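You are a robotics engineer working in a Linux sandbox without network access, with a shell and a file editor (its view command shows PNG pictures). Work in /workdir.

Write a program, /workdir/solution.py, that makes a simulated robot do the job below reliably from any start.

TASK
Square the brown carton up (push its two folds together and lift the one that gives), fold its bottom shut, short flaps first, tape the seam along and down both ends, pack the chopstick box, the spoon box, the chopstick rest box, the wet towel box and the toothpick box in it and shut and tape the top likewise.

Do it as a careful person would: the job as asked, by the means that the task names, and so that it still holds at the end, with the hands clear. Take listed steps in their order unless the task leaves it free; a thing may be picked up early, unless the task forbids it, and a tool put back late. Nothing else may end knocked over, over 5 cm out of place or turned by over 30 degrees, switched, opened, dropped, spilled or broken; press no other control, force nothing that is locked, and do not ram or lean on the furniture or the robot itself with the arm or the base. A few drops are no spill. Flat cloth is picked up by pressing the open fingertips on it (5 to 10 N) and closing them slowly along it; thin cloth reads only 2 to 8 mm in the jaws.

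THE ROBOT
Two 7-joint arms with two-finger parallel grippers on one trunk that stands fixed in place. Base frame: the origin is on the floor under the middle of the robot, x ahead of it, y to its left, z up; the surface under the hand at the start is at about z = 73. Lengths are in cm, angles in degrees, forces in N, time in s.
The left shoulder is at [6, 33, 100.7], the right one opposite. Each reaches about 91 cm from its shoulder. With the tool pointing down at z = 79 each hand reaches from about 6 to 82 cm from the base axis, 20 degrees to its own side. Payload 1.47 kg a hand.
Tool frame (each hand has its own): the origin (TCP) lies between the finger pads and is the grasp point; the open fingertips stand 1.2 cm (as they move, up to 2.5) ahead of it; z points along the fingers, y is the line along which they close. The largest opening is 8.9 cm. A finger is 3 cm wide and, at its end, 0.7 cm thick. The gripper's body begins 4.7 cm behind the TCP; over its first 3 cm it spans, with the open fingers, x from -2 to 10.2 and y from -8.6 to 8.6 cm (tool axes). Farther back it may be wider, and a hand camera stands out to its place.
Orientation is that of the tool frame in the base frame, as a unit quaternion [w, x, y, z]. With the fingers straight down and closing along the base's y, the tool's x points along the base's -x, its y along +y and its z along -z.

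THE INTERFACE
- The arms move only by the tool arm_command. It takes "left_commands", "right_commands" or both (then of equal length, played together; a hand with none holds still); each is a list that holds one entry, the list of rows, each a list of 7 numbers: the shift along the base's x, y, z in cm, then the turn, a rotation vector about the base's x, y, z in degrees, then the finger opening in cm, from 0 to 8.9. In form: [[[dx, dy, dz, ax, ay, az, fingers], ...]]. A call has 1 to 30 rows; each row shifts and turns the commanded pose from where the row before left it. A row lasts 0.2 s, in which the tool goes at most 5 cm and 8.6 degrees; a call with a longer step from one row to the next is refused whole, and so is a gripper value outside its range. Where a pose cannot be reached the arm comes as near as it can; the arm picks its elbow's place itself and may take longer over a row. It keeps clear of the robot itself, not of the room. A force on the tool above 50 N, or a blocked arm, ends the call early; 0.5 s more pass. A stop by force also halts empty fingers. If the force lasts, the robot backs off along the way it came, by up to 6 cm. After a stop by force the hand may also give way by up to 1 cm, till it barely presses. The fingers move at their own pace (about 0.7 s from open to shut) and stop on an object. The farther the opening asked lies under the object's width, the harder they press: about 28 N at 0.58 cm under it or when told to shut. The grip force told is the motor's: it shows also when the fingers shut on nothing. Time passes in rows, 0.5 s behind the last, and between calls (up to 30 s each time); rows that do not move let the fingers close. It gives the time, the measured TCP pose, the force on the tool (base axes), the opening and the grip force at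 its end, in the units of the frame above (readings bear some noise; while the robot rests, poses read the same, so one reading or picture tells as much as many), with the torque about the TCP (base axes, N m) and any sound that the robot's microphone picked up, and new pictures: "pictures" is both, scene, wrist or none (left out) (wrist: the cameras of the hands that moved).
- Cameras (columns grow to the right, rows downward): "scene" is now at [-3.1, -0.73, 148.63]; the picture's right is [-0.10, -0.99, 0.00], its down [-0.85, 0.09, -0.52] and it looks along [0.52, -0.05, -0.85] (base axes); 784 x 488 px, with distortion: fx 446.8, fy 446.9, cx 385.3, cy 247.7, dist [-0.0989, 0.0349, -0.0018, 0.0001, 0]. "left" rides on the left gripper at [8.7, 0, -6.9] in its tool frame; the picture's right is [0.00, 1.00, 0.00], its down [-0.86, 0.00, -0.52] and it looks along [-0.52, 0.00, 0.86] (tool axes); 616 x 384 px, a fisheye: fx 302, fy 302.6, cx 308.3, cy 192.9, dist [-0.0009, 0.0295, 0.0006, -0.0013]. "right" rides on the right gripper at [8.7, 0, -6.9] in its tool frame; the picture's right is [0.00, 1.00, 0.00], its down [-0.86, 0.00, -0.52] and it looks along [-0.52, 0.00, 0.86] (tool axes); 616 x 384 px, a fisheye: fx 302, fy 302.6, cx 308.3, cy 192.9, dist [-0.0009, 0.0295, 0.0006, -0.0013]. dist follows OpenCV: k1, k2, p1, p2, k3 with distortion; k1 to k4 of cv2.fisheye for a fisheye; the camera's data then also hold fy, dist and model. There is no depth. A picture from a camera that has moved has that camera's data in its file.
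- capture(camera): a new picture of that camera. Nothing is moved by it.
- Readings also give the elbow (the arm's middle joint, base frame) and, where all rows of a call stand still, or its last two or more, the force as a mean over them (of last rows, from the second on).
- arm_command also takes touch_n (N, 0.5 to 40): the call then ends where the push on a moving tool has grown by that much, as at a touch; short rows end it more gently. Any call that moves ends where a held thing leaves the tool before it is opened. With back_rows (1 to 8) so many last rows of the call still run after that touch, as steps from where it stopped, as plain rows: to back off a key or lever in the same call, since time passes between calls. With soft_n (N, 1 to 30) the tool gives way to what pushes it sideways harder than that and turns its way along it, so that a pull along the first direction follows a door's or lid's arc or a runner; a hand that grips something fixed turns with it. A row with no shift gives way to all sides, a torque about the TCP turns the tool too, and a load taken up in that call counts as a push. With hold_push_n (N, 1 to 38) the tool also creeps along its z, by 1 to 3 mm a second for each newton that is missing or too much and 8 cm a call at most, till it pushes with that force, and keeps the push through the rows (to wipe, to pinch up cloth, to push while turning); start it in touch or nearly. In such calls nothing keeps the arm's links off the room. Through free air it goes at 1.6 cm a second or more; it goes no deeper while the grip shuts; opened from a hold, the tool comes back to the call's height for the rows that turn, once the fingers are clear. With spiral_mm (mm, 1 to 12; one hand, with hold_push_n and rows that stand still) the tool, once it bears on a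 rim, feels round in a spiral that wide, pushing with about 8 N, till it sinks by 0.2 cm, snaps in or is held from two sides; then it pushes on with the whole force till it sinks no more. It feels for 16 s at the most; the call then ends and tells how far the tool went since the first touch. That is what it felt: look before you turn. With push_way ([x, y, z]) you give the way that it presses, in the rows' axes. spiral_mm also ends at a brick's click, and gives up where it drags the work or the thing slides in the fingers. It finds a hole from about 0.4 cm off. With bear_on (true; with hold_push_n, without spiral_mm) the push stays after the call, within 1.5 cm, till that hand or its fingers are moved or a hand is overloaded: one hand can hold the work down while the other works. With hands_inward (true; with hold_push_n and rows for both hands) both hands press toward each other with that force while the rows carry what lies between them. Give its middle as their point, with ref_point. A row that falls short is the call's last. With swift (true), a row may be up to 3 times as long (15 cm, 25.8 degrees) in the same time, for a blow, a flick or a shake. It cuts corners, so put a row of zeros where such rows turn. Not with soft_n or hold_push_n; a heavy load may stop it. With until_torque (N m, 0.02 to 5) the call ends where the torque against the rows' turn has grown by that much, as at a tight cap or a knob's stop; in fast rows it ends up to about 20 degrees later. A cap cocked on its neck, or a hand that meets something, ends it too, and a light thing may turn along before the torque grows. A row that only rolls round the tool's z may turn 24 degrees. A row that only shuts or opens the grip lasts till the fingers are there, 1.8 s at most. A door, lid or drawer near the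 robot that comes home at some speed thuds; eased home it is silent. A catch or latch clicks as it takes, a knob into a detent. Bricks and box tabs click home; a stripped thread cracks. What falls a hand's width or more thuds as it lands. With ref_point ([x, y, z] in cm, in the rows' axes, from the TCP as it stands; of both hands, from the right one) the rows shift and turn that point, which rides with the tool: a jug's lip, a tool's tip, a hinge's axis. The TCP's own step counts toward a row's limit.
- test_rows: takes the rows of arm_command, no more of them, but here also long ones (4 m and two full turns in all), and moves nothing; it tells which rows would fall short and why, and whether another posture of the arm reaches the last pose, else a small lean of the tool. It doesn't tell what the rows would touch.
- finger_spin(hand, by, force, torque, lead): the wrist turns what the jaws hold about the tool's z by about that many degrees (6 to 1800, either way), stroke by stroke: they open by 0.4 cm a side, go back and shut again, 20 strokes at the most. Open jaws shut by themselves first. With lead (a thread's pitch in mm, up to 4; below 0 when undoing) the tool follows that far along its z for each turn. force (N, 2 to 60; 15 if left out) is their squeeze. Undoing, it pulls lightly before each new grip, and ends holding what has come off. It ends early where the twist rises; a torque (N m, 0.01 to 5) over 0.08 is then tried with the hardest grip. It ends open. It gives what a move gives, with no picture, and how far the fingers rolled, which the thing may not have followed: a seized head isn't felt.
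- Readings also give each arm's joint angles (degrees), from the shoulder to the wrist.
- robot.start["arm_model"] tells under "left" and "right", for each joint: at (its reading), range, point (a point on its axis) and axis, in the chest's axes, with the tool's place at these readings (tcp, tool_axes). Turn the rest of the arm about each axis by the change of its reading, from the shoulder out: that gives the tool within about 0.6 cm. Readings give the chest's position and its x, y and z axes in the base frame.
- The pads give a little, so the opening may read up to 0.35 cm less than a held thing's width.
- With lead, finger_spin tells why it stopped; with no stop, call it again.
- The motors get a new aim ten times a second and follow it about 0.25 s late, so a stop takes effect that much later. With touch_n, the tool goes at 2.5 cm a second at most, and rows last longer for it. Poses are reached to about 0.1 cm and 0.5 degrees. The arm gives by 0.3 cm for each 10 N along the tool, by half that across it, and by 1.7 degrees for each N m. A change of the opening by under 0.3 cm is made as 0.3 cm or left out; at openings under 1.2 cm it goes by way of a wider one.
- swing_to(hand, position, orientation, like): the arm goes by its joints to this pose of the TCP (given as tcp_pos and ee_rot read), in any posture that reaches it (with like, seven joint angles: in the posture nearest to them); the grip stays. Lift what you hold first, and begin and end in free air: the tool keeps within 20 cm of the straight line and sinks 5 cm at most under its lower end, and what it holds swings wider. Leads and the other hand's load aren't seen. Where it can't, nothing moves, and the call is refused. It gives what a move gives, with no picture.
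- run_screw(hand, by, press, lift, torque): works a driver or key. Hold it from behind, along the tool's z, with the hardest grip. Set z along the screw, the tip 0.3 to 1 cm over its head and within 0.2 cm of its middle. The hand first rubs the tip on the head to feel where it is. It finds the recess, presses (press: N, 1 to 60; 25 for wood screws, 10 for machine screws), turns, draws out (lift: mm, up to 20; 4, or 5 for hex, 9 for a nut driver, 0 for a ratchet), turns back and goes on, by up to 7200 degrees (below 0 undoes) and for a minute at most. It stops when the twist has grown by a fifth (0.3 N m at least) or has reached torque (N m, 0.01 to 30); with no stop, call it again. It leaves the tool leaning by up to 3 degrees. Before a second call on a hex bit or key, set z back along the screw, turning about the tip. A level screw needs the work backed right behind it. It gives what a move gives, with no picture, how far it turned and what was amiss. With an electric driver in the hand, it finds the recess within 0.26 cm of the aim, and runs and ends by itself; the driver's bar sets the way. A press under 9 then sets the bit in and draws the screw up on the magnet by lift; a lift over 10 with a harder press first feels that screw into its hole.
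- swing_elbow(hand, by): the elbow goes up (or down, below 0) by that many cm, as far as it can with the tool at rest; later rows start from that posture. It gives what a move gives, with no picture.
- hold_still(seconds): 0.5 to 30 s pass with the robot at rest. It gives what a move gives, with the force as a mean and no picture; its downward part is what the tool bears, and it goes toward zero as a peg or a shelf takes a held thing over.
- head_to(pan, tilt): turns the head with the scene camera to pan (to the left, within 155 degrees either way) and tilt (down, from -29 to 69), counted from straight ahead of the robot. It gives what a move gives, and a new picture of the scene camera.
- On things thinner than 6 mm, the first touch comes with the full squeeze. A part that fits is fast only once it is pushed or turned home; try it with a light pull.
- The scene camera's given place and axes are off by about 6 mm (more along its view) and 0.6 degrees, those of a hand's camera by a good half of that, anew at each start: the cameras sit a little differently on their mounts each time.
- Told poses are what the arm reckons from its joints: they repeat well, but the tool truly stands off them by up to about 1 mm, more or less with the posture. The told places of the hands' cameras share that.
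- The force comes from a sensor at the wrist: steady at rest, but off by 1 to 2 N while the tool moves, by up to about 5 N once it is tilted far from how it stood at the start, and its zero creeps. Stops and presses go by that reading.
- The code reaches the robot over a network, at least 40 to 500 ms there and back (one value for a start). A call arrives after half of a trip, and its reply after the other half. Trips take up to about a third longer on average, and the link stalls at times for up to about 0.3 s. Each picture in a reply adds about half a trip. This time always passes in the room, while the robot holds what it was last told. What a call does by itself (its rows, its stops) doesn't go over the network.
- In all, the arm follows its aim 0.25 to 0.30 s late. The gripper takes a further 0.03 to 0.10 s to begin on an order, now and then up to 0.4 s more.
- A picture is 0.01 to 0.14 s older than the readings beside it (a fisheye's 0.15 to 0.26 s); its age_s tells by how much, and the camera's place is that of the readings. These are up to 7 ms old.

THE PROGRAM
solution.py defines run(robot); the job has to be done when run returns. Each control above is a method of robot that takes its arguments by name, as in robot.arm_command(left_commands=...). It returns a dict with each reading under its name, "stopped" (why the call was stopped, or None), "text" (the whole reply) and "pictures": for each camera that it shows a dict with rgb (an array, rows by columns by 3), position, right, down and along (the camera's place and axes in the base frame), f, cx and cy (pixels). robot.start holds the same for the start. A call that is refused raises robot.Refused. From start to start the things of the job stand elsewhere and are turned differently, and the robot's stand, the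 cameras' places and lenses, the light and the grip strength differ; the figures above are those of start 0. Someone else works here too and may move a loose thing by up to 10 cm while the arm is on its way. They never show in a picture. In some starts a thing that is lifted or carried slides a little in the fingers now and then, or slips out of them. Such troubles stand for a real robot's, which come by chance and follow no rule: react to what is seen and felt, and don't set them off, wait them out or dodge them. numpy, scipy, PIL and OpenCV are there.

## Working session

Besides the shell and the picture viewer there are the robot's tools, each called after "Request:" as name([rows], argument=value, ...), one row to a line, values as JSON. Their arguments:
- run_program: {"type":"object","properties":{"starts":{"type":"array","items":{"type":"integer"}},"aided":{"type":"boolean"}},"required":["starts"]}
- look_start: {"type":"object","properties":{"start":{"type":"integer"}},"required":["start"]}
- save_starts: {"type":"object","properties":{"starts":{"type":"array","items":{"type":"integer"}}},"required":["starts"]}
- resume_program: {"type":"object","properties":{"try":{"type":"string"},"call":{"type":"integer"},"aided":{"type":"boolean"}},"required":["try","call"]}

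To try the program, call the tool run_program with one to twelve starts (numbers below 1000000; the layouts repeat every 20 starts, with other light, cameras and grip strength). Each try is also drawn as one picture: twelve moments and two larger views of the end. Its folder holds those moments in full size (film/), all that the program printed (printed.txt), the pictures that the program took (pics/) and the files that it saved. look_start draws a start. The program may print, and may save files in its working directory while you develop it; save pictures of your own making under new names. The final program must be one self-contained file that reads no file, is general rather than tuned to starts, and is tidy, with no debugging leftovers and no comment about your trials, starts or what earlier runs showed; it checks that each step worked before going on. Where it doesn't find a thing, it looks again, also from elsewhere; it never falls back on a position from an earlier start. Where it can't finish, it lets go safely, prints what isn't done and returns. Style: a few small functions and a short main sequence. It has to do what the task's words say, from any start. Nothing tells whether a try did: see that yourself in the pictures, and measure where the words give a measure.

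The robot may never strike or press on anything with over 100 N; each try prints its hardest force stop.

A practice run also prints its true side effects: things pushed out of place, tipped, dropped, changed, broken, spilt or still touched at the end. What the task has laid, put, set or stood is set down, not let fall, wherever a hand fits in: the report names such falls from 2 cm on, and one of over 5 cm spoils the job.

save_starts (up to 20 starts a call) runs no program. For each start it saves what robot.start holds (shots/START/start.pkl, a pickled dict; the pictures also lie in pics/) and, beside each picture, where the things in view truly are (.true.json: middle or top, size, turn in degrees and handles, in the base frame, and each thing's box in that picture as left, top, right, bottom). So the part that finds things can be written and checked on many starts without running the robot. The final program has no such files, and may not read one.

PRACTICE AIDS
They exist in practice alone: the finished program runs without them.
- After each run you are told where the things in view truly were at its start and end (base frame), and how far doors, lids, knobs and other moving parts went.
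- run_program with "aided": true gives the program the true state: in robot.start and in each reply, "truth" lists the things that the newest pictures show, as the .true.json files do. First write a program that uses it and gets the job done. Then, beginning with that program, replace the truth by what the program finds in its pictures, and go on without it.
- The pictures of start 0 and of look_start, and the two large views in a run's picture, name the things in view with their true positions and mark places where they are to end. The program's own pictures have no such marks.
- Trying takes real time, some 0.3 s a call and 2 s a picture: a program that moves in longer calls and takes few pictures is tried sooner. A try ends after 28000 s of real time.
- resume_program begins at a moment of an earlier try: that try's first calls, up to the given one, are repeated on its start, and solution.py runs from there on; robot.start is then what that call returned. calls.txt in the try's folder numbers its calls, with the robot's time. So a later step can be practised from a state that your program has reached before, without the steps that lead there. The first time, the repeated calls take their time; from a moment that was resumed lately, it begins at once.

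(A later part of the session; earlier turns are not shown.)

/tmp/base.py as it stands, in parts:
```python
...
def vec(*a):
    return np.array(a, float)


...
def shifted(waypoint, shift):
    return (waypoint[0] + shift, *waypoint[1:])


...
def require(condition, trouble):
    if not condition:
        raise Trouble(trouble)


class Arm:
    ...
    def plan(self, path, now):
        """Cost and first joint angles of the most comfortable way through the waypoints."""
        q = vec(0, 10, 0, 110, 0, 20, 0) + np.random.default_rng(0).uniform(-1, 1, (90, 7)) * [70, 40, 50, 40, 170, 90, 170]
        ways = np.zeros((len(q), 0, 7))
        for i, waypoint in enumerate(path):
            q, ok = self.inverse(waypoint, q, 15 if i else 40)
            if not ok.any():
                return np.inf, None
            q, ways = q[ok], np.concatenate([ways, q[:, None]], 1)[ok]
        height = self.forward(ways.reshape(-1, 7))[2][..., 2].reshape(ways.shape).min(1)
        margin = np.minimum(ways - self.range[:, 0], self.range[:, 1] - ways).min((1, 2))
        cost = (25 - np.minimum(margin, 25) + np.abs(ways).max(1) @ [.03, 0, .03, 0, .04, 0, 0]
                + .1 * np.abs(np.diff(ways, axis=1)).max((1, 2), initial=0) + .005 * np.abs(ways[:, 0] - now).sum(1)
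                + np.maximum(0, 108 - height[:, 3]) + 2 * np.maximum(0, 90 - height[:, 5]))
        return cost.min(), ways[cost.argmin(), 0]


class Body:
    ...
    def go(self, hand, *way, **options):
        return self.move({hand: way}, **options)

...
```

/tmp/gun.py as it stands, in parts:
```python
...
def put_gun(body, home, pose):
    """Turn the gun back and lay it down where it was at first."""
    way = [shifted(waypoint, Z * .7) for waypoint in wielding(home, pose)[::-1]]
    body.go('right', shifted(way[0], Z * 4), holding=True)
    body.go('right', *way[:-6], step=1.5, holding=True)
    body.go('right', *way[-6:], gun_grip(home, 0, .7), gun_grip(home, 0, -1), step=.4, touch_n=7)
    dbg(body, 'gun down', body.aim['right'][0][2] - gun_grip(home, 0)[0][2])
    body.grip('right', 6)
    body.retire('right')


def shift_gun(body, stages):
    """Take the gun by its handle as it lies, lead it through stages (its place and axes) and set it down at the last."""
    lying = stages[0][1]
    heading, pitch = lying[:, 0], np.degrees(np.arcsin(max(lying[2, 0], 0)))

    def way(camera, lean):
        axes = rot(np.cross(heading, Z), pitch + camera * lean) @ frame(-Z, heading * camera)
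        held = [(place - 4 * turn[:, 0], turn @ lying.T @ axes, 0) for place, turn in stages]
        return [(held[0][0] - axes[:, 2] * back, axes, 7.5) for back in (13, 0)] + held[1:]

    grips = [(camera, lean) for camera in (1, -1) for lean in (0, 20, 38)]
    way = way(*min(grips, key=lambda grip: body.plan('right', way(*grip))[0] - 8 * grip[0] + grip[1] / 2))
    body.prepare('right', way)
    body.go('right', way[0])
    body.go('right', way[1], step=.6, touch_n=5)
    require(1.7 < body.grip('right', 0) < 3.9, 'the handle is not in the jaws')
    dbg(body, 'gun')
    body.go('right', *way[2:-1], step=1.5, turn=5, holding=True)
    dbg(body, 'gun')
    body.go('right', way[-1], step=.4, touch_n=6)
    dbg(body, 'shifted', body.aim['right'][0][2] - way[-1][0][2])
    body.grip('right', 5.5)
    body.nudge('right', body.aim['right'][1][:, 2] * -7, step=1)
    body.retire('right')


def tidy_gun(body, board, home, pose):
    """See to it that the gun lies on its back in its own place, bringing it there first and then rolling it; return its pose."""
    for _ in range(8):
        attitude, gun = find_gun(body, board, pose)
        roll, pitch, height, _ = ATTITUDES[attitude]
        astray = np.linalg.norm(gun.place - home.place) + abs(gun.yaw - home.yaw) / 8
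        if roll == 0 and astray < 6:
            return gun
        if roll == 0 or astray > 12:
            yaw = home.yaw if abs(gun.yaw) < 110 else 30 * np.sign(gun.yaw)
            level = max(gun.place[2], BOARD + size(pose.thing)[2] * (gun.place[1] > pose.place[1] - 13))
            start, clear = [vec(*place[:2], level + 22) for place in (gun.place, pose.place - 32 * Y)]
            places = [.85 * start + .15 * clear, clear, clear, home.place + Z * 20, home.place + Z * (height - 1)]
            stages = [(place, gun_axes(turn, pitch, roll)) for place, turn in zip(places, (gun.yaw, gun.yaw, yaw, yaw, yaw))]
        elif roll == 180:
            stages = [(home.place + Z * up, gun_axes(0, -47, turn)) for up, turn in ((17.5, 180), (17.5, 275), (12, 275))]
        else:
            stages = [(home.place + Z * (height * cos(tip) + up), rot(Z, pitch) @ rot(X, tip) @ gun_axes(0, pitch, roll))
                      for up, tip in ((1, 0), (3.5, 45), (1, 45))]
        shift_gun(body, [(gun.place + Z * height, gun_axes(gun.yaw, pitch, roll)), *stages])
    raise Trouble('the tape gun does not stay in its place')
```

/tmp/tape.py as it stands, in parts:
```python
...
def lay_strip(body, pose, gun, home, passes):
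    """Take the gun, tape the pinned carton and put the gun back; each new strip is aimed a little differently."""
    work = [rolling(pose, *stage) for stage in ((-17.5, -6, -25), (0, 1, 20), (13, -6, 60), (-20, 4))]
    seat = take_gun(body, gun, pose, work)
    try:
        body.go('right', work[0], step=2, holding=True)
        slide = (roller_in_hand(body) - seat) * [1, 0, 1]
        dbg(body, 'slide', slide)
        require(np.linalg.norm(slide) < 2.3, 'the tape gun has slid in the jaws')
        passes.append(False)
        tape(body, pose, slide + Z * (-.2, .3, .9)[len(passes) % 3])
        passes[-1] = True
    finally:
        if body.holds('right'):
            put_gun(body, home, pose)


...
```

```bash
cd /workdir/dev; python3 - <<'E'
import re
s=open('base.py').read()
s=s.replace("""+ np.maximum(0, 108 - height[:, 3]) + 2 * np.maximum(0, 90 - height[:, 5]))""","""+ np.maximum(0, 108 - height[:, 3]) + 2 * np.maximum(0, 90 - height[:, 5])
                + np.maximum(0, np.abs(ways[..., 2]).max(1) - 65))""")
s=s.replace("15 if i else 40","25 if i else 40")
open('base.py','w').write(s)
s=open('tape.py').read()
s=s.replace("((-17.5, -6, -25), (0, 1, 20)","((-16.5, -6, -25), (0, 1, 20)")
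open('tape.py','w').write(s)
s=open('gun.py').read()
s=s.replace("""    body.go('right', shifted(way[0], Z * 4), holding=True)
""","""    require(not body.go('right', shifted(way[0], Z * 4), holding=True, touch_n=15), 'something is in the way of the tape gun')
""")
s=s.replace("home.place + Z * 20, home.place + Z * (height - 1)]","home.place + vec(6, 0, 20), home.place + Z * (height - 1)]")
s=s.replace("body.go('right', way[-1], step=.4, touch_n=6)","body.go('right', way[-1], step=.4, touch_n=8)")
open('gun.py','w').write(s)
E
(timeout 570 python3 /tmp/post.py 0 1 2 3 4 5 6 7 8 9 > /tmp/d1.txt 2>&1 &) ; timeout 570 python3 /tmp/post.py 10 11 12 13 14 15 16 17 18 19 > /tmp/d2.txt 2>&1; sleep 8; cat /tmp/d1.txt /tmp/d2.txt | grep -v -E 'packed|^ *$' | cut -c1-160 > /tmp/after.txt; diff <(sed -E 's/ [0-9]+\.[0-9] \[/ [/' /tmp/before.txt) <(sed -E 's/ [0-9]+\.[0-9] \[/ [/' /tmp/after.txt) | grep -E '^[<>]' | head -90; grep -E '!|TROUBLE|take_gun' /tmp/after.txt
```

```text
<    flip TUBE flip left [ 52. -73. -31. 150.  16.  43. -98.]
<    flip TUBE flip right [ 63. -80. -36. 150.  -4.  41. -83.]
<    seal HALF_SHUT take_gun right [-49. -61.  25. 123.  34.  93. -24.]
<    flip HALF_SHUT flip left [ 58. -77. -34. 150.   5.  41. -90.]
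<    flip HALF_SHUT flip right [ 58. -77. -34. 150.   5.  41. -90.]
<    flip LYING flip left [ 58. -77. -34. 150.   5.  41. -90.]
<    flip LYING flip right [ 58. -77. -34. 150.   5.  41. -90.]
<    pack BOXES[1] stow left [-50. -52.  27. 112.  25. 110. -22.]
>    flip TUBE flip left [ 58. -77. -34. 150.   5.  41. -90.]
>    flip TUBE flip right [ 62. -80. -36. 150.  -2.  41. -84.]
>    flip HALF_SHUT flip left [  16.  -26.  -27.  125. -120.  -71.   35.]
>    flip HALF_SHUT flip right [  16.  -26.  -27.  125. -120.  -71.   35.]
>   ! flip HALF_SHUT left ['call:135', 'flip:716'] [51.6 11.4 85.3] [   3.   69.   -5.   63. -116.  -93.   91.] 0.0 7 2 106.0
>   ! flip HALF_SHUT right ['call:135', 'flip:716'] [ 51.6 -11.4  85.3] [   3.   69.   -5.   63. -116.  -93.   91.] 0.0 7 2 106.0
>   ! flip HALF_SHUT left ['call:135', 'flip:717'] [51.6 11.4 82.3] [   3.   74.   -5.   60. -115.  -93.   90.] 0.0 0 2 104.0
>   ! flip HALF_SHUT right ['call:135', 'flip:717'] [ 51.6 -11.4  82.3] [   3.   74.   -5.   60. -115.  -93.   90.] 0.0 0 2 104.0
>   ! flip HALF_SHUT left ['call:135', 'flip:719'] [51.6 14.4 82.3] [  -2.   74.   -2.   60. -120.  -93.   90.] 0.0 1 2 104.0
>   ! flip HALF_SHUT right ['call:135', 'flip:719'] [ 51.6 -14.4  82.3] [  -2.   74.   -2.   60. -120.  -93.   90.] 0.0 1 2 104.0
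>   ! flip HALF_SHUT left ['call:135', 'flip:720'] [51.6 25.3 99.8] [ -34.   72.   66.   53. -173.  -93.  129.] 1.5 17 2 108.0
>   ! flip HALF_SHUT right ['call:135', 'flip:720'] [ 51.6 -25.3  99.8] [ -34.   72.   66.   53. -173.  -93.  129.] 1.5 17 2 108.0
>   ! flip HALF_SHUT left ['call:135', 'retire:172'] [ 51.6  25.3 108. ] [ -29.   69.   73.   39. -173.  -93.  140.] 5.1 9 2 110.0
>   ! flip HALF_SHUT right ['call:135', 'retire:172'] [ 51.6 -25.3 108. ] [ -29.   69.   73.   39. -173.  -93.  140.] 5.1 9 2 110.0
>    flip LYING flip left [ 63. -80. -36. 150.  -4.  41. -83.]
>    flip LYING flip right [ 63. -80. -36. 150.  -4.  41. -83.]
<    flip TUBE flip left [ 52. -73. -31. 150.  16.  43. -98.]
<    flip TUBE flip right [ 52. -73. -31. 150.  16.  43. -98.]
<    seal HALF_SHUT take_gun right [-49. -61.  25. 123.  34.  93. -24.]
<    flip HALF_SHUT flip left [ 58. -77. -34. 150.   5.  41. -90.]
<    flip HALF_SHUT flip right [ 58. -77. -34. 150.   5.  41. -90.]
<    flip LYING flip left [ 58. -77. -34. 150.   5.  41. -90.]
<    flip LYING flip right [ 58. -77. -34. 150.   5.  41. -90.]
>    flip TUBE flip right [ -25.  -54.    4.  143.   72.   91. -139.]
>   ! flip TUBE left ['call:135', 'flip:704'] [64.7 29.8 97.1] [ -41.   24.   27.  108.   68.   65. -173.] 0.0 19 2 126.0
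>   ! flip TUBE right ['call:135', 'flip:704'] [ 64.7 -19.8  97.1] [ -37.   22.   36.  113.   75.   54. -173.] 0.0 17 2 126.0
>   ! flip TUBE left ['call:135', 'flip:706'] [64.7 28.3 90.6] [ -61.   43.   56.  111.   53.   46. -173.] 0.0 8 2 120.0
>   ! flip TUBE right ['call:135', 'flip:706'] [ 64.7 -18.3  90.6] [ -57.   47.   66.  116.   55.   30. -173.] 0.0 9 2 119.0
>   ! flip TUBE left ['call:135', 'flip:709'] [64.7 22.8 82.6] [ -61.   62.   63.  114.   40.   27. -173.] 0.0 1 2 112.0
>   ! flip TUBE right ['call:135', 'flip:709'] [ 64.7 -12.8  82.6] [ -52.   69.   69.  115.   41.   12. -173.] 0.0 1 2 110.0
>   ! flip TUBE left ['call:135', 'flip:709'] [64.7 19.6 82.6] [ -58.   64.   65.  115.   40.   22. -173.] 0.0 0 2 111.0
>   ! flip TUBE right ['call:135', 'flip:709'] [64.7 -9.6 82.6] [ -48.   71.   70.  114.   41.    8. -173.] 0.0 0 2 109.0
>   ! flip TUBE left ['call:135', 'flip:709'] [64.7 19.  82.6] [ -58.   65.   66.  115.   40.   21. -173.] 0.0 0 2 111.0
>   ! flip TUBE right ['call:135', 'flip:709'] [64.7 -9.  82.6] [ -48.   72.   71.  114.   41.    7. -173.] 0.0 0 2 108.0
>   ! flip TUBE left ['call:135', 'flip:709'] [64.7 18.4 82.6] [ -58.   65.   66.  115.   40.   21. -173.] 0.0 0 2 111.0
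>   ! flip TUBE right ['call:135', 'flip:709'] [64.7 -8.4 82.6] [ -47.   72.   71.  114.   41.    7. -173.] 0.0 0 2 108.0
>   ! flip TUBE left ['call:135', 'flip:709'] [64.7 17.9 82.6] [ -57.   65.   66.  115.   40.   20. -173.] 0.0 0 2 111.0
>   ! flip TUBE right ['call:135', 'flip:709'] [64.7 -7.9 82.6] [ -46.   72.   71.  114.   41.    6. -173.] 0.0 0 2 108.0
>   ! flip TUBE left ['call:135', 'flip:709'] [64.7 17.3 82.6] [ -57.   66.   67.  115.   41.   19. -173.] 0.0 0 2 111.0
>   ! flip TUBE right ['call:135', 'flip:709'] [64.7 -7.3 82.6] [ -46.   73.   71.  114.   41.    5. -173.] 0.0 0 2 108.0
>   ! flip TUBE left ['call:135', 'flip:716'] [64.4 16.1 85.2] [ -52.   54.   62.  115.   53.   26. -171.] 0.0 10 4 116.0
>   ! flip TUBE right ['call:135', 'flip:716'] [64.4 -6.7 85.2] [ -42.   61.   68.  112.   55.   12. -172.] 0.0 11 3 113.0
>    flip HALF_SHUT flip left [ 63. -80. -36. 150.  -4.  41. -83.]
>    flip HALF_SHUT flip right [ 63. -80. -36. 150.  -4.  41. -83.]
>    flip LYING flip left [ 63. -80. -36. 150.  -4.  41. -83.]
>    flip LYING flip right [ 63. -80. -36. 150.  -4.  41. -83.]
<    flip TUBE flip left [ 52. -73. -31. 150.  16.  43. -98.]
<    flip TUBE flip right [ 52. -73. -31. 150.  16.  43. -98.]
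<    flip HALF_SHUT flip left [ 58. -77. -34. 150.   5.  42. -90.]
<    flip HALF_SHUT flip right [ 58. -77. -34. 150.   5.  41. -90.]
<    flip LYING flip left [ 58. -77. -34. 150.   5.  42. -90.]
<    flip LYING flip right [ 58. -77. -34. 150.   5.  41. -90.]
<    pack BOXES[1] stow left [-39. -48.  24. 113.  20. 107. -15.]
>    flip TUBE flip left [ 62. -80. -36. 150.  -3.  41. -84.]
>    flip TUBE flip right [ 58. -77. -34. 150.   5.  41. -90.]
>    flip HALF_SHUT flip left [ 63. -80. -36. 150.  -4.  42. -83.]
>    flip HALF_SHUT flip right [ 63. -80. -36. 150.  -5.  41. -83.]
>    flip LYING flip left [ 63. -80. -36. 150.  -4.  42. -83.]
>    flip LYING flip right [ 63. -80. -36. 150.  -5.  41. -83.]
<    flip TUBE flip left [ 58. -77. -34. 150.   5.  41. -90.]
<    flip TUBE flip right [ 58. -77. -34. 150.   5.  41. -90.]
<    flip HALF_SHUT flip left [ 58. -77. -34. 150.   5.  41. -90.]
<    flip HALF_SHUT flip right [ 58. -77. -34. 150.   5.  41. -90.]
<    flip LYING flip left [ 58. -77. -34. 150.   5.  41. -90.]
<    flip LYING flip right [ 58. -77. -34. 150.   5.  41. -90.]
>    flip TUBE flip left [ 62. -80. -36. 150.  -2.  41. -84.]
>    flip TUBE flip right [ 62. -80. -36. 150.  -2.  41. -84.]
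>    flip HALF_SHUT flip left [ 63. -80. -36. 150.  -4.  41. -83.]
>    flip HALF_SHUT flip right [ 63. -80. -36. 150.  -4.  41. -83.]
>    flip LYING flip left [ 63. -80. -36. 150.  -4.  41. -83.]
>    flip LYING flip right [ 63. -80. -36. 150.  -4.  41. -83.]
<    flip TUBE flip left [ 52. -73. -31. 150.  16.  43. -98.]
<    flip TUBE flip right [ 52. -73. -31. 150.  16.  43. -98.]
<    flip HALF_SHUT flip left [ 58. -77. -34. 150.   5.  41. -90.]
<    flip HALF_SHUT flip right [ 58. -77. -34. 150.   5.  41. -90.]
<    flip LYING flip left [ 58. -77. -34. 150.   5.  41. -90.]
<    flip LYING flip right [ 58. -77. -34. 150.   5.  41. -90.]
<    pack BOXES[1] stow left [-39. -48.  24. 113.  20. 107. -15.]
>    flip TUBE flip left [ 58. -77. -34. 150.   5.  41. -90.]
>    flip TUBE flip right [ 58. -77. -34. 150.   5.  41. -90.]
>    flip HALF_SHUT flip left [   6.  -24.  -20.  126. -116.  -75.   33.]
>    flip HALF_SHUT flip right [   6.  -24.  -20.  126. -116.  -75.   33.]
  ! flip HALF_SHUT left ['call:135', 'flip:716'] [51.6 11.4 85.3] [   3.   69.   -5.   63. -116.  -93.   91.] 0.0 7 2 106.0
  ! flip HALF_SHUT right ['call:135', 'flip:716'] [ 51.6 -11.4  85.3] [   3.   69.   -5.   63. -116.  -93.   91.] 0.0 7 2 106.0
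  ! flip HALF_SHUT left ['call:135', 'flip:717'] [51.6 11.4 82.3] [   3.   74.   -5.   60. -115.  -93.   90.] 0.0 0 2 104.0
  ! flip HALF_SHUT right ['call:135', 'flip:717'] [ 51.6 -11.4  82.3] [   3.   74.   -5.   60. -115.  -93.   90.] 0.0 0 2 104.0
  ! flip HALF_SHUT left ['call:135', 'flip:719'] [51.6 14.4 82.3] [  -2.   74.   -2.   60. -120.  -93.   90.] 0.0 1 2 104.0
  ! flip HALF_SHUT right ['call:135', 'flip:719'] [ 51.6 -14.4  82.3] [  -2.   74.   -2.   60. -120.  -93.   90.] 0.0 1 2 104.0
  ! flip HALF_SHUT left ['call:135', 'flip:720'] [51.6 25.3 99.8] [ -34.   72.   66.   53. -173.  -93.  129.] 1.5 17 2 108.0
  ! flip HALF_SHUT right ['call:135', 'flip:720'] [ 51.6 -25.3  99.8] [ -34.   72.   66.   53. -173.  -93.  129.] 1.5 17 2 108.0
  ! flip HALF_SHUT left ['call:135', 'retire:172'] [ 51.6  25.3 108. ] [ -29.   69.   73.   39. -173.  -93.  140.] 5.1 9 2 110.0
  ! flip HALF_SHUT right ['call:135', 'retire:172'] [ 51.6 -25.3 108. ] [ -29.   69.   73.   39. -173.  -93.  140.] 5.1 9 2 110.0
  ! flip TUBE left ['call:135', 'flip:704'] [64.7 29.8 97.1] [ -41.   24.   27.  108.   68.   65. -173.] 0.0 19 2 126.0
  ! flip TUBE right ['call:135', 'flip:704'] [ 64.7 -19.8  97.1] [ -37.   22.   36.  113.   75.   54. -173.] 0.0 17 2 126.0
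  ! flip TUBE left ['call:135', 'flip:706'] [64.7 28.3 90.6] [ -61.   43.   56.  111.   53.   46. -173.] 0.0 8 2 120.0
  ! flip TUBE right ['call:135', 'flip:706'] [ 64.7 -18.3  90.6] [ -57.   47.   66.  116.   55.   30. -173.] 0.0 9 2 119.0
  ! flip TUBE left ['call:135', 'flip:709'] [64.7 22.8 82.6] [ -61.   62.   63.  114.   40.   27. -173.] 0.0 1 2 112.0
  ! flip TUBE right ['call:135', 'flip:709'] [ 64.7 -12.8  82.6] [ -52.   69.   69.  115.   41.   12. -173.] 0.0 1 2 110.0
  ! flip TUBE left ['call:135', 'flip:709'] [64.7 19.6 82.6] [ -58.   64.   65.  115.   40.   22. -173.] 0.0 0 2 111.0
  ! flip TUBE right ['call:135', 'flip:709'] [64.7 -9.6 82.6] [ -48.   71.   70.  114.   41.    8. -173.] 0.0 0 2 109.0
  ! flip TUBE left ['call:135', 'flip:709'] [64.7 19.  82.6] [ -58.   65.   66.  115.   40.   21. -173.] 0.0 0 2 111.0
  ! flip TUBE right ['call:135', 'flip:709'] [64.7 -9.  82.6] [ -48.   72.   71.  114.   41.    7. -173.] 0.0 0 2 108.0
  ! flip TUBE left ['call:135', 'flip:709'] [64.7 18.4 82.6] [ -58.   65.   66.  115.   40.   21. -173.] 0.0 0 2 111.0
  ! flip TUBE right ['call:135', 'flip:709'] [64.7 -8.4 82.6] [ -47.   72.   71.  114.   41.    7. -173.] 0.0 0 2 108.0
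  ! flip TUBE left ['call:135', 'flip:709'] [64.7 17.9 82.6] [ -57.   65.   66.  115.   40.   20. -173.] 0.0 0 2 111.0
  ! flip TUBE right ['call:135', 'flip:709'] [64.7 -7.9 82.6] [ -46.   72.   71.  114.   41.    6. -173.] 0.0 0 2 108.0
  ! flip TUBE left ['call:135', 'flip:709'] [64.7 17.3 82.6] [ -57.   66.   67.  115.   41.   19. -173.] 0.0 0 2 111.0
  ! flip TUBE right ['call:135', 'flip:709'] [64.7 -7.3 82.6] [ -46.   73.   71.  114.   41.    5. -173.] 0.0 0 2 108.0
  ! flip TUBE left ['call:135', 'flip:716'] [64.4 16.1 85.2] [ -52.   54.   62.  115.   53.   26. -171.] 0.0 10 4 116.0
  ! flip TUBE right ['call:135', 'flip:716'] [64.4 -6.7 85.2] [ -42.   61.   68.  112.   55.   12. -172.] 0.0 11 3 113.0
  ! flip HALF_SHUT left ['call:135', 'flip:716'] [51.2 11.4 85.3] [   3.   68.   -6.   66. -115.  -93.   90.] 0.0 7 2 107.0
  ! flip HALF_SHUT right ['call:135', 'flip:716'] [ 51.2 -11.4  85.3] [   3.   68.   -6.   66. -115.  -93.   90.] 0.0 7 2 107.0
  ! flip HALF_SHUT left ['call:135', 'flip:717'] [51.2 11.4 82.3] [   4.   73.   -7.   63. -114.  -93.   88.] 0.0 0 2 104.0
  ! flip HALF_SHUT right ['call:135', 'flip:717'] [ 51.2 -11.4  82.3] [   4.   73.   -7.   63. -114.  -93.   88.] 0.0 0 2 104.0
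  ! flip HALF_SHUT left ['call:135', 'flip:719'] [51.2 14.4 82.3] [  -1.   73.   -3.   62. -119.  -93.   88.] 0.0 1 2 104.0
  ! flip HALF_SHUT right ['call:135', 'flip:719'] [ 51.2 -14.4  82.3] [  -1.   73.   -3.   62. -119.  -93.   88.] 0.0 1 2 104.0
  ! flip HALF_SHUT left ['call:135', 'flip:720'] [51.2 25.3 99.8] [ -36.   71.   65.   55. -172.  -93.  128.] 1.1 21 2 108.0
  ! flip HALF_SHUT right ['call:135', 'flip:720'] [ 51.2 -25.3  99.8] [ -36.   71.   65.   55. -172.  -93.  128.] 1.1 21 2 108.0
  ! flip HALF_SHUT left ['call:135', 'retire:172'] [ 51.2  25.3 108. ] [ -31.   68.   74.   43. -173.  -93.  140.] 4.4 8 2 110.0
  ! flip HALF_SHUT right ['call:135', 'retire:172'] [ 51.2 -25.3 108. ] [ -31.   68.   74.   43. -173.  -93.  140.] 4.4 8 2 110.0
  ! flip LYING left ['call:135', 'flip:716'] [51.2 11.4 85.8] [   3.   68.   -5.   66. -116.  -93.   90.] 0.0 7 2 107.0
  ! flip LYING right ['call:135', 'flip:716'] [ 51.2 -11.4  85.8] [   3.   68.   -5.   66. -116.  -93.   90.] 0.0 7 2 107.0
  ! flip LYING left ['call:135', 'flip:717'] [51.2 11.4 82.8] [   4.   72.   -6.   63. -115.  -93.   88.] 0.0 0 2 105.0
  ! flip LYING right ['call:135', 'flip:717'] [ 51.2 -11.4  82.8] [   4.   72.   -6.   63. -115.  -93.   88.] 0.0 0 2 105.0
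  ! flip LYING left ['call:135', 'flip:719'] [51.2 14.4 82.8] [  -1.   72.   -3.   63. -120.  -93.   88.] 0.0 1 2 105.0
  ! flip LYING right ['call:135', 'flip:719'] [ 51.2 -14.4  82.8] [  -1.   72.   -3.   63. -119.  -93.   88.] 0.0 1 2 105.0
  ! flip LYING left ['call:135', 'flip:720'] [ 51.2  25.3 100.3] [ -36.   71.   66.   55. -172.  -93.  129.] 1.2 20 2 108.0
  ! flip LYING right ['call:135', 'flip:720'] [ 51.2 -25.3 100.3] [ -36.   71.   66.   55. -172.  -93.  129.] 1.2 20 2 108.0
  ! flip LYING left ['call:135', 'retire:172'] [ 51.2  25.3 108. ] [ -31.   68.   74.   43. -173.  -93.  140.] 4.4 8 2 110.0
  ! flip LYING right ['call:135', 'retire:172'] [ 51.2 -25.3 108. ] [ -31.   68.   74.   43. -173.  -93.  140.] 4.4 8 2 110.0
  ! look_round  right ['call:135', 'retire:172'] [ 32.8 -24.3 117.7] [  -3.  -34.   12.  111.    7.  102. -171.] 0.0 5 4 128.0
  ! flip TUBE left ['call:135', 'flip:720'] [ 50.3  30.7 104.6] [ -45.   68.   72.   58. -173.  -93.  134.] 1.5 20 2 110.0
  ! flip TUBE left ['call:135', 'retire:172'] [ 50.3  30.7 108. ] [ -44.   67.   76.   53. -173.  -93.  139.] 2.9 5 2 111.0
   seal HALF_SHUT take_gun right 33.9 [ 36. -49.  -9. 125. -18.  83.  28.]
  ! flip HALF_SHUT left ['call:135', 'flip:716'] [51.8 16.8 85.3] [  -2.   65.   -8.   73. -115.  -93.   85.] 0.0 6 2 108.0
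  ! flip HALF_SHUT left ['call:135', 'flip:717'] [51.8 16.8 82.3] [  -2.   70.   -9.   70. -114.  -92.   84.] 0.0 0 3 106.0
  ! flip HALF_SHUT left ['call:135', 'flip:719'] [51.4 19.8 82.3] [  -6.   70.   -7.   70. -118.  -93.   83.] 0.0 1 2 106.0
  ! flip HALF_SHUT left ['call:135', 'flip:720'] [50.3 30.7 99.8] [ -45.   67.   60.   62. -167.  -93.  124.] 0.3 25 2 110.0
  ! flip HALF_SHUT left ['call:135', 'retire:172'] [ 50.3  30.7 108. ] [ -44.   67.   76.   53. -173.  -93.  139.] 2.9 6 2 111.0
  ! flip LYING left ['call:135', 'flip:716'] [51.8 16.8 85.8] [  -2.   64.   -7.   73. -115.  -93.   86.] 0.0 6 2 109.0
  ! flip LYING left ['call:135', 'flip:717'] [51.8 16.8 82.8] [  -2.   69.   -8.   71. -114.  -92.   84.] 0.0 0 3 106.0
  ! flip LYING left ['call:135', 'flip:719'] [51.4 19.8 82.8] [  -6.   69.   -6.   71. -118.  -93.   83.] 0.0 1 2 106.0
  ! flip LYING left ['call:135', 'flip:720'] [ 50.3  30.7 100.3] [ -45.   67.   62.   62. -168.  -93.  126.] 0.4 26 2 110.0
< truncated lines 152-223 >
...704'] [ 44.   17.4 100.6] [  18.  -25.  -20.  154.   80.   55. -173.] 0.0 10 2 129.0
  ! flip TUBE right ['call:135', 'flip:704'] [ 44.  -32.7  97.1] [  -5.   28.  -36.  128. -105.  -92.  -26.] 0.0 6 3 125.0
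  ! flip TUBE left ['call:135', 'flip:706'] [44.  15.4 90.6] [  86.  -63.  -83.  160.   49.    3. -173.] 0.0 10 2 114.0
  ! flip TUBE right ['call:135', 'flip:706'] [ 44.  -31.2  90.6] [ -4.  38. -34. 131. -99. -92. -37.] 0.0 5 3 121.0
  ! flip TUBE left ['call:135', 'flip:709'] [44.   9.9 82.6] [ 105.  -85. -103.  158.   28.  -19. -173.] 0.0 1 2 102.0
  ! flip TUBE left ['call:135', 'flip:709'] [44.   6.7 82.6] [ 112.  -89. -102.  156.   28.  -26. -173.] 0.0 1 2 100.0
  ! flip TUBE left ['call:135', 'flip:709'] [44.   6.1 82.6] [ 114.  -90. -102.  156.   28.  -27. -173.] 0.0 1 2 99.0
  ! flip TUBE left ['call:135', 'flip:709'] [44.   5.5 82.6] [ 115.  -91. -102.  156.   28.  -28. -173.] 0.0 1 2 99.0
  ! flip TUBE left ['call:135', 'flip:709'] [44.   5.  82.6] [ 116.  -92. -102.  155.   27.  -29. -173.] 0.0 1 2 99.0
  ! flip TUBE left ['call:135', 'flip:709'] [44.   4.4 82.6] [ 118.  -93. -102.  155.   27.  -31. -173.] 0.0 1 2 98.0
  ! flip TUBE left ['call:135', 'flip:716'] [45.6  3.7 87.6] [ 121.  -69.  -89.  145.   64.  -12. -172.] 0.0 12 3 111.0
  ! flip TUBE right ['call:135', 'flip:716'] [ 51.2 -18.2  90.1] [  -4.   57.   -7.   80. -116.  -93.   87.] 0.0 7 2 112.0
  ! flip TUBE right ['call:135', 'flip:717'] [ 51.2 -18.2  87.1] [  -3.   61.   -8.   79. -115.  -93.   84.] 0.0 0 2 111.0
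  ! flip TUBE right ['call:135', 'flip:719'] [ 50.8 -21.2  87.1] [  -8.   61.   -5.   78. -119.  -93.   84.] 0.0 1 2 111.0
  ! flip TUBE right ['call:135', 'flip:720'] [ 49.3 -32.  104.6] [ -50.   66.   72.   63. -171.  -93.  133.] 0.8 26 2 111.0
  ! flip TUBE right ['call:135', 'retire:172'] [ 49.3 -32.  108. ] [ -49.   66.   77.   58. -173.  -93.  139.] 2.0 6 2 112.0
  ! flip HALF_SHUT right ['call:135', 'flip:716'] [ 51.2 -18.2  85.3] [  -3.   63.   -9.   78. -114.  -92.   83.] 0.0 6 3 109.0
  ! flip HALF_SHUT right ['call:135', 'flip:717'] [ 51.2 -18.2  82.3] [  -2.   68.  -10.   75. -113.  -92.   81.] 0.0 0 3 107.0
  ! flip HALF_SHUT right ['call:135', 'flip:719'] [ 50.8 -21.2  82.3] [  -7.   68.   -8.   75. -117.  -93.   80.] 0.0 1 2 107.0
  ! flip HALF_SHUT right ['call:135', 'flip:720'] [ 49.3 -32.   99.8] [ -47.   62.   53.   67. -161.  -93.  118.] 0.1 23 2 112.0
  ! flip HALF_SHUT right ['call:135', 'retire:172'] [ 49.3 -32.  108. ] [ -49.   66.   77.   58. -173.  -93.  139.] 2.0 7 2 112.0
  ! flip LYING right ['call:135', 'flip:716'] [ 51.2 -18.2  85.8] [  -3.   62.   -9.   78. -115.  -93.   83.] 0.0 6 2 110.0
  ! flip LYING right ['call:135', 'flip:717'] [ 51.2 -18.2  82.8] [  -3.   67.  -10.   76. -113.  -92.   81.] 0.0 0 3 108.0
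  ! flip LYING right ['call:135', 'flip:719'] [ 50.8 -21.2  82.8] [  -7.   67.   -8.   75. -117.  -93.   80.] 0.0 1 2 107.0
  ! flip LYING right ['call:135', 'flip:720'] [ 49.3 -32.  100.3] [ -47.   62.   55.   67. -162.  -93.  120.] 0.1 24 2 112.0
  ! flip LYING right ['call:135', 'retire:172'] [ 49.3 -32.  108. ] [ -49.   66.   77.   58. -173.  -93.  139.] 2.0 7 2 112.0
  ! flip TUBE left ['call:135', 'flip:720'] [ 50.2  30.8 104.6] [ -46.   68.   72.   58. -173.  -93.  134.] 1.5 20 2 110.0
  ! flip TUBE left ['call:135', 'retire:172'] [ 50.2  30.8 108. ] [ -44.   67.   76.   53. -173.  -93.  139.] 2.9 5 2 111.0
   seal HALF_SHUT take_gun right 33.8 [ 37. -49. -10. 125. -18.  83.  27.]
  ! flip HALF_SHUT left ['call:135', 'flip:716'] [51.7 16.9 85.3] [  -2.   65.   -8.   73. -115.  -93.   85.] 0.0 6 2 108.0
  ! flip HALF_SHUT left ['call:135', 'flip:717'] [51.7 16.9 82.3] [  -2.   70.   -9.   71. -114.  -92.   83.] 0.0 0 3 106.0
  ! flip HALF_SHUT left ['call:135', 'flip:719'] [51.4 19.9 82.3] [  -6.   70.   -7.   70. -118.  -93.   83.] 0.0 1 2 106.0
  ! flip HALF_SHUT left ['call:135', 'flip:720'] [50.2 30.8 99.8] [ -45.   67.   60.   63. -167.  -93.  124.] 0.3 25 2 110.0
  ! flip HALF_SHUT left ['call:135', 'retire:172'] [ 50.2  30.8 108. ] [ -44.   67.   76.   53. -173.  -93.  139.] 2.9 6 2 111.0
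  ! flip LYING left ['call:135', 'flip:716'] [51.7 16.9 85.8] [  -2.   64.   -7.   73. -115.  -93.   86.] 0.0 6 2 109.0
  ! flip LYING left ['call:135', 'flip:717'] [51.7 16.9 82.8] [  -2.   69.   -9.   71. -114.  -92.   84.] 0.0 0 3 107.0
  ! flip LYING left ['call:135', 'flip:719'] [51.4 19.9 82.8] [  -6.   69.   -6.   71. -118.  -93.   83.] 0.0 1 2 106.0
  ! flip LYING left ['call:135', 'flip:720'] [ 50.2  30.8 100.3] [ -45.   67.   62.   62. -168.  -93.  125.] 0.3 26 2 110.0
  ! flip LYING left ['call:135', 'retire:172'] [ 50.2  30.8 108. ] [ -44.   67.   76.   53. -173.  -93.  139.] 2.9 6 2 111.0
   seal SHUT take_gun right 35.3 [ 37. -49. -10. 125. -18.  83.  27.]
  ! look_round  right ['call:135', 'retire:172'] [ 30.  -27.1 119. ] [   3.  -38.    6.  112.    4.  106. -171.] 0.0 4 4 127.0
  ! flip TUBE left ['call:135', 'flip:716'] [47.  11.4 90.1] [   6.   53.   -9.   87. -115.  -92.   83.] 0.0 6 3 114.0
  ! flip TUBE right ['call:135', 'flip:716'] [ 47.  -11.4  90.1] [   6.   53.   -9.   87. -114.  -92.   83.] 0.0 6 3 114.0
  ! flip TUBE left ['call:135', 'flip:717'] [47.  11.4 87.1] [   7.   57.  -10.   86. -114.  -91.   81.] 0.0 0 4 112.0
  ! flip TUBE right ['call:135', 'flip:717'] [ 47.  -11.4  87.1] [   7.   57.  -11.   86. -113.  -92.   80.] 0.0 0 3 112.0
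  ! flip TUBE left ['call:135', 'flip:719'] [47.  14.4 87.1] [   2.   57.   -8.   86. -117.  -92.   80.] 0.0 1 3 112.0
  ! flip TUBE right ['call:135', 'flip:719'] [ 47.  -14.4  87.1] [   3.   57.   -9.   86. -117.  -92.   79.] 0.0 1 3 112.0
  ! flip TUBE left ['call:135', 'flip:720'] [47.  20.3 92.6] [ -12.   51.    4.   85. -129.  -93.   87.] 0.1 9 2 115.0
  ! flip TUBE right ['call:135', 'flip:720'] [ 47.  -20.3  92.6] [ -12.   51.    4.   85. -129.  -93.   87.] 0.1 9 2 115.0
  ! flip TUBE left ['call:135', 'retire:172'] [ 47.   25.3 108. ] [ -45.   60.   72.   69. -166.  -93.  134.] 0.2 17 2 114.0
  ! flip TUBE right ['call:135', 'retire:172'] [ 47.  -25.3 108. ] [ -45.   60.   72.   69. -166.  -93.  134.] 0.2 17 2 114.0
  ! flip HALF_SHUT left ['call:135', 'flip:720'] [47.  22.  91.8] [ -15.   53.    6.   83. -132.  -93.   87.] 0.1 8 2 114.0
  ! flip HALF_SHUT right ['call:135', 'flip:720'] [ 47.  -22.   91.8] [ -15.   53.    6.   83. -132.  -93.   87.] 0.1 8 2 114.0
  ! flip HALF_SHUT left ['call:135', 'retire:172'] [ 47.   25.3 108. ] [ -45.   60.   72.   69. -166.  -93.  134.] 0.2 20 2 114.0
  ! flip HALF_SHUT right ['call:135', 'retire:172'] [ 47.  -25.3 108. ] [ -45.   60.   72.   69. -166.  -93.  134.] 0.2 20 2 114.0
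  ! flip LYING left ['call:135', 'flip:720'] [47.  22.  92.3] [ -16.   52.    7.   83. -132.  -93.   88.] 0.1 9 2 114.0
  ! flip LYING right ['call:135', 'flip:720'] [ 47.  -22.   92.3] [ -16.   52.    7.   83. -132.  -93.   88.] 0.1 9 2 114.0
  ! flip LYING left ['call:135', 'retire:172'] [ 47.   25.3 108. ] [ -45.   60.   72.   69. -166.  -93.  134.] 0.2 19 2 114.0
  ! flip LYING right ['call:135', 'retire:172'] [ 47.  -25.3 108. ] [ -45.   60.   72.   69. -166.  -93.  134.] 0.2 19 2 114.0
  ! flip TUBE left ['call:135', 'flip:716'] [47.5 11.4 90.1] [   7.   54.  -10.   85. -114.  -93.   84.] 0.0 6 2 114.0
  ! flip TUBE right ['call:135', 'flip:716'] [ 47.5 -11.4  90.1] [   7.   54.  -10.   85. -114.  -93.   84.] 0.0 6 2 114.0
  ! flip TUBE left ['call:135', 'flip:717'] [47.5 11.4 87.1] [   8.   58.  -11.   84. -113.  -92.   81.] 0.0 0 3 112.0
  ! flip TUBE right ['call:135', 'flip:717'] [ 47.5 -11.4  87.1] [   8.   58.  -12.   84. -112.  -93.   81.] 0.0 0 2 112.0
  ! flip TUBE left ['call:135', 'flip:719'] [47.5 14.4 87.1] [   3.   58.   -9.   84. -116.  -93.   80.] 0.0 1 2 112.0
  ! flip TUBE right ['call:135', 'flip:719'] [ 47.5 -14.4  87.1] [   3.   58.   -9.   84. -116.  -93.   80.] 0.0 1 2 112.0
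  ! flip TUBE left ['call:135', 'flip:720'] [47.5 20.3 92.6] [ -13.   52.    6.   83. -130.  -93.   88.] 0.1 9 2 114.0
  ! flip TUBE right ['call:135', 'flip:720'] [ 47.5 -20.3  92.6] [ -13.   52.    6.   83. -130.  -93.   88.] 0.1 9 2 114.0
  ! flip TUBE left ['call:135', 'retire:172'] [ 47.5  25.3 108. ] [ -44.   62.   75.   66. -170.  -93.  136.] 0.4 17 2 113.0
  ! flip TUBE right ['call:135', 'retire:172'] [ 47.5 -25.3 108. ] [ -44.   62.   75.   66. -170.  -93.  136.] 0.4 17 2 113.0
  ! flip HALF_SHUT left ['call:135', 'flip:719'] [47.5 14.4 82.3] [   2.   65.   -9.   81. -116.  -91.   77.] 0.0 1 4 108.0
  ! flip HALF_SHUT right ['call:135', 'flip:719'] [ 47.5 -14.4  82.3] [   2.   65.   -9.   81. -116.  -91.   77.] 0.0 1 4 108.0
  ! flip HALF_SHUT left ['call:135', 'flip:720'] [47.5 22.  91.8] [ -16.   54.    8.   81. -132.  -93.   88.] 0.1 9 2 114.0
  ! flip HALF_SHUT right ['call:135', 'flip:720'] [ 47.5 -22.   91.8] [ -16.   54.    8.   81. -132.  -93.   88.] 0.1 9 2 114.0
  ! flip HALF_SHUT left ['call:135', 'retire:172'] [ 47.5  25.3 108. ] [ -44.   62.   75.   66. -170.  -93.  136.] 0.4 20 2 113.0
  ! flip HALF_SHUT right ['call:135', 'retire:172'] [ 47.5 -25.3 108. ] [ -44.   62.   75.   66. -170.  -93.  136.] 0.4 20 2 113.0
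  ! flip LYING left ['call:135', 'flip:719'] [47.5 14.4 82.8] [   2.   64.   -9.   81. -116.  -91.   78.] 0.0 1 4 109.0
  ! flip LYING right ['call:135', 'flip:719'] [ 47.5 -14.4  82.8] [   2.   64.   -9.   81. -116.  -91.   78.] 0.0 1 4 109.0
  ! flip LYING left ['call:135', 'flip:720'] [47.5 22.  92.3] [ -16.   54.    9.   81. -133.  -93.   89.] 0.1 9 2 114.0
  ! flip LYING right ['call:135', 'flip:720'] [ 47.5 -22.   92.3] [ -16.   54.    9.   81. -133.  -93.   89.] 0.1 9 2 114.0
  ! flip LYING left ['call:135', 'retire:172'] [ 47.5  25.3 108. ] [ -44.   62.   75.   66. -170.  -93.  136.] 0.4 19 2 113.0
  ! flip LYING right ['call:135', 'retire:172'] [ 47.5 -25.3 108. ] [ -44.   62.   75.   66. -170.  -93.  136.] 0.4 19 2 113.0
  ! flip TUBE left ['call:135', 'flip:704'] [63.6 32.9 97.1] [ -48.   25.   31.  108.   65.   67. -173.] 0.0 26 2 125.0
  ! flip TUBE right ['call:135', 'flip:704'] [ 63.6 -16.2  93.6] [ -24.   22.   26.  116.   84.   53. -173.] 0.1 21 2 126.0
  ! flip TUBE left ['call:135', 'flip:706'] [63.6 31.4 90.6] [ -65.   42.   55.  112.   50.   49. -173.] 0.0 7 2 120.0
  ! flip TUBE right ['call:135', 'flip:706'] [ 63.6 -15.2  90.6] [ -57.   50.   71.  119.   55.   23. -173.] 0.0 45 2 118.0
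  ! flip TUBE left ['call:135', 'flip:709'] [63.6 25.9 82.6] [ -65.   61.   63.  115.   38.   31. -173.] 0.0 1 2 113.0
  ! flip TUBE right ['call:135', 'flip:709'] [63.6 -9.7 82.6] [ -50.   72.   71.  117.   40.    7. -173.] 0.0 1 2 108.0
  ! flip TUBE left ['call:135', 'flip:709'] [63.6 22.7 82.6] [ -63.   63.   65.  117.   39.   26. -173.] 0.0 0 2 112.0
  ! flip TUBE right ['call:135', 'flip:709'] [63.6 -6.5 82.6] [ -46.   74.   73.  116.   41.    2. -173.] 0.0 0 2 107.0
  ! flip TUBE left ['call:135', 'flip:709'] [63.6 22.1 82.6] [ -63.   63.   65.  117.   39.   25. -173.] 0.0 0 2 112.0
  ! flip TUBE right ['call:135', 'flip:709'] [63.6 -5.9 82.6] [ -46.   75.   73.  116.   41.    2. -173.] 0.0 0 2 107.0
  ! flip TUBE left ['call:135', 'flip:709'] [63.6 21.5 82.6] [ -62.   64.   65.  117.   39.   24. -173.] 0.0 0 2 112.0
  ! flip TUBE right ['call:135', 'flip:709'] [63.6 -5.3 82.6] [ -45.   75.   73.  115.   41.    1. -173.] 0.0 0 2 107.0
  ! flip TUBE left ['call:135', 'flip:709'] [63.6 21.  82.6] [ -62.   64.   66.  117.   39.   23. -173.] 0.0 0 2 112.0
  ! flip TUBE right ['call:135', 'flip:709'] [63.6 -4.8 82.6] [ -44.   76.   73.  115.   41.    0. -173.] 0.0 0 2 107.0
  ! flip TUBE left ['call:135', 'flip:709'] [63.6 20.4 82.6] [ -61.   64.   66.  117.   39.   22. -173.] 0.0 0 2 111.0
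  ! flip TUBE right ['call:135', 'flip:709'] [63.6 -4.2 82.6] [ -43.   76.   74.  115.   41.   -0. -173.] 0.0 0 2 106.0
  ! flip TUBE left ['call:135', 'flip:716'] [63.3 19.1 85.2] [ -57.   53.   63.  117.   51.   28. -171.] 0.0 10 4 117.0
  ! flip TUBE right ['call:135', 'flip:716'] [63.3 -3.8 85.2] [ -40.   64.   71.  113.   54.    6. -172.] 0.0 11 3 112.0
  ! flip TUBE right ['call:135', 'flip:716'] [ 46.6 -17.   90.1] [   2.   50.  -13.   96. -114.  -92.   78.] 0.0 6 3 116.0
  ! flip TUBE right ['call:135', 'flip:717'] [ 46.6 -17.   87.1] [   2.   54.  -14.   95. -113.  -92.   74.] 0.0 0 3 114.0
  ! flip TUBE right ['call:135', 'flip:719'] [ 46.3 -20.   87.1] [  -2.   54.  -13.   94. -117.  -93.   74.] 0.0 1 2 114.0
  ! flip TUBE right ['call:135', 'flip:720'] [ 45.6 -25.9  92.6] [ -18.   48.    1.   93. -129.  -93.   82.] 0.1 9 2 117.0
  ! flip TUBE right ['call:135', 'retire:172'] [ 45.1 -30.8 108. ] [ -56.   53.   65.   77. -160.  -93.  126.] 0.0 15 2 117.0
  ! flip HALF_SHUT left ['call:135', 'flip:716'] [49.1  5.6 85.3] [  10.   70.   -5.   61. -115.  -93.   92.] 0.0 7 2 106.0
  ! flip HALF_SHUT left ['call:135', 'flip:717'] [49.1  5.6 82.3] [  10.   75.   -6.   58. -114.  -93.   91.] 0.0 0 2 103.0
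  ! flip HALF_SHUT left ['call:135', 'flip:719'] [49.4  8.6 82.3] [   5.   75.   -2.   58. -119.  -93.   91.] 0.0 1 2 103.0
  ! flip HALF_SHUT left ['call:135', 'flip:720'] [50.6 19.5 99.8] [ -27.   72.   65.   52. -172.  -93.  129.] 1.3 18 2 108.0
  ! flip HALF_SHUT right ['call:135', 'flip:720'] [ 45.5 -27.5  91.8] [ -22.   49.    3.   91. -132.  -93.   81.] 0.0 7 2 116.0
  ! flip HALF_SHUT left ['call:135', 'retire:172'] [ 50.6  19.5 108. ] [ -21.   69.   73.   38. -173.  -93.  140.] 4.9 9 2 110.0
  ! flip HALF_SHUT right ['call:135', 'retire:172'] [ 45.1 -30.8 108. ] [ -56.   53.   65.   77. -160.  -93.  126.] 0.0 18 2 117.0
  ! flip LYING left ['call:135', 'flip:716'] [49.1  5.6 85.8] [  10.   70.   -4.   62. -116.  -93.   93.] 0.0 7 2 106.0
  ! flip LYING left ['call:135', 'flip:717'] [49.1  5.6 82.8] [  10.   74.   -5.   59. -115.  -93.   91.] 0.0 0 2 104.0
  ! flip LYING left ['call:135', 'flip:719'] [49.4  8.6 82.8] [   5.   74.   -2.   59. -120.  -93.   91.] 0.0 1 2 104.0
  ! flip LYING left ['call:135', 'flip:720'] [ 50.6  19.5 100.3] [ -27.   72.   66.   51. -173.  -93.  130.] 1.5 17 2 108.0
  ! flip LYING right ['call:135', 'flip:720'] [ 45.5 -27.5  92.3] [ -22.   49.    4.   91. -132.  -93.   82.] 0.0 8 2 116.0
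  ! flip LYING left ['call:135', 'retire:172'] [ 50.6  19.5 108. ] [ -21.   69.   73.   38. -173.  -93.  140.] 4.9 9 2 110.0
  ! flip LYING right ['call:135', 'retire:172'] [ 45.1 -30.8 108. ] [ -56.   53.   65.   77. -160.  -93.  126.] 0.0 17 2 117.0
   seal SHUT take_gun right 42.3 [ -3. -49.   9. 125.   5.  80.   5.]
  ! seal SHUT right ['call:135', 'lay_strip:987'] [ 44.9 -32.8  93.2] [  13.  -20.   -5.  179. -165.   70.   18.] 0.0 11 2 130.0
  ! seal SHUT right ['call:135', 'tape:931'] [ 44.8 -31.1  93.2] [  17.  -19.   -3.  179. -159.   71.   17.] 0.0 6 2 130.0
  ! seal SHUT right ['call:135', 'nudge:242'] [ 44.9 -30.1  93.2] [  20.  -18.   -2.  178. -155.   72.   16.] 0.0 3 3 130.0
  ! seal SHUT right ['call:135', 'roll:921'] [ 44.9 -30.1  95.5] [  18.  -27.   -3.  178. -155.   64.   12.] 0.0 3 3 129.0
```

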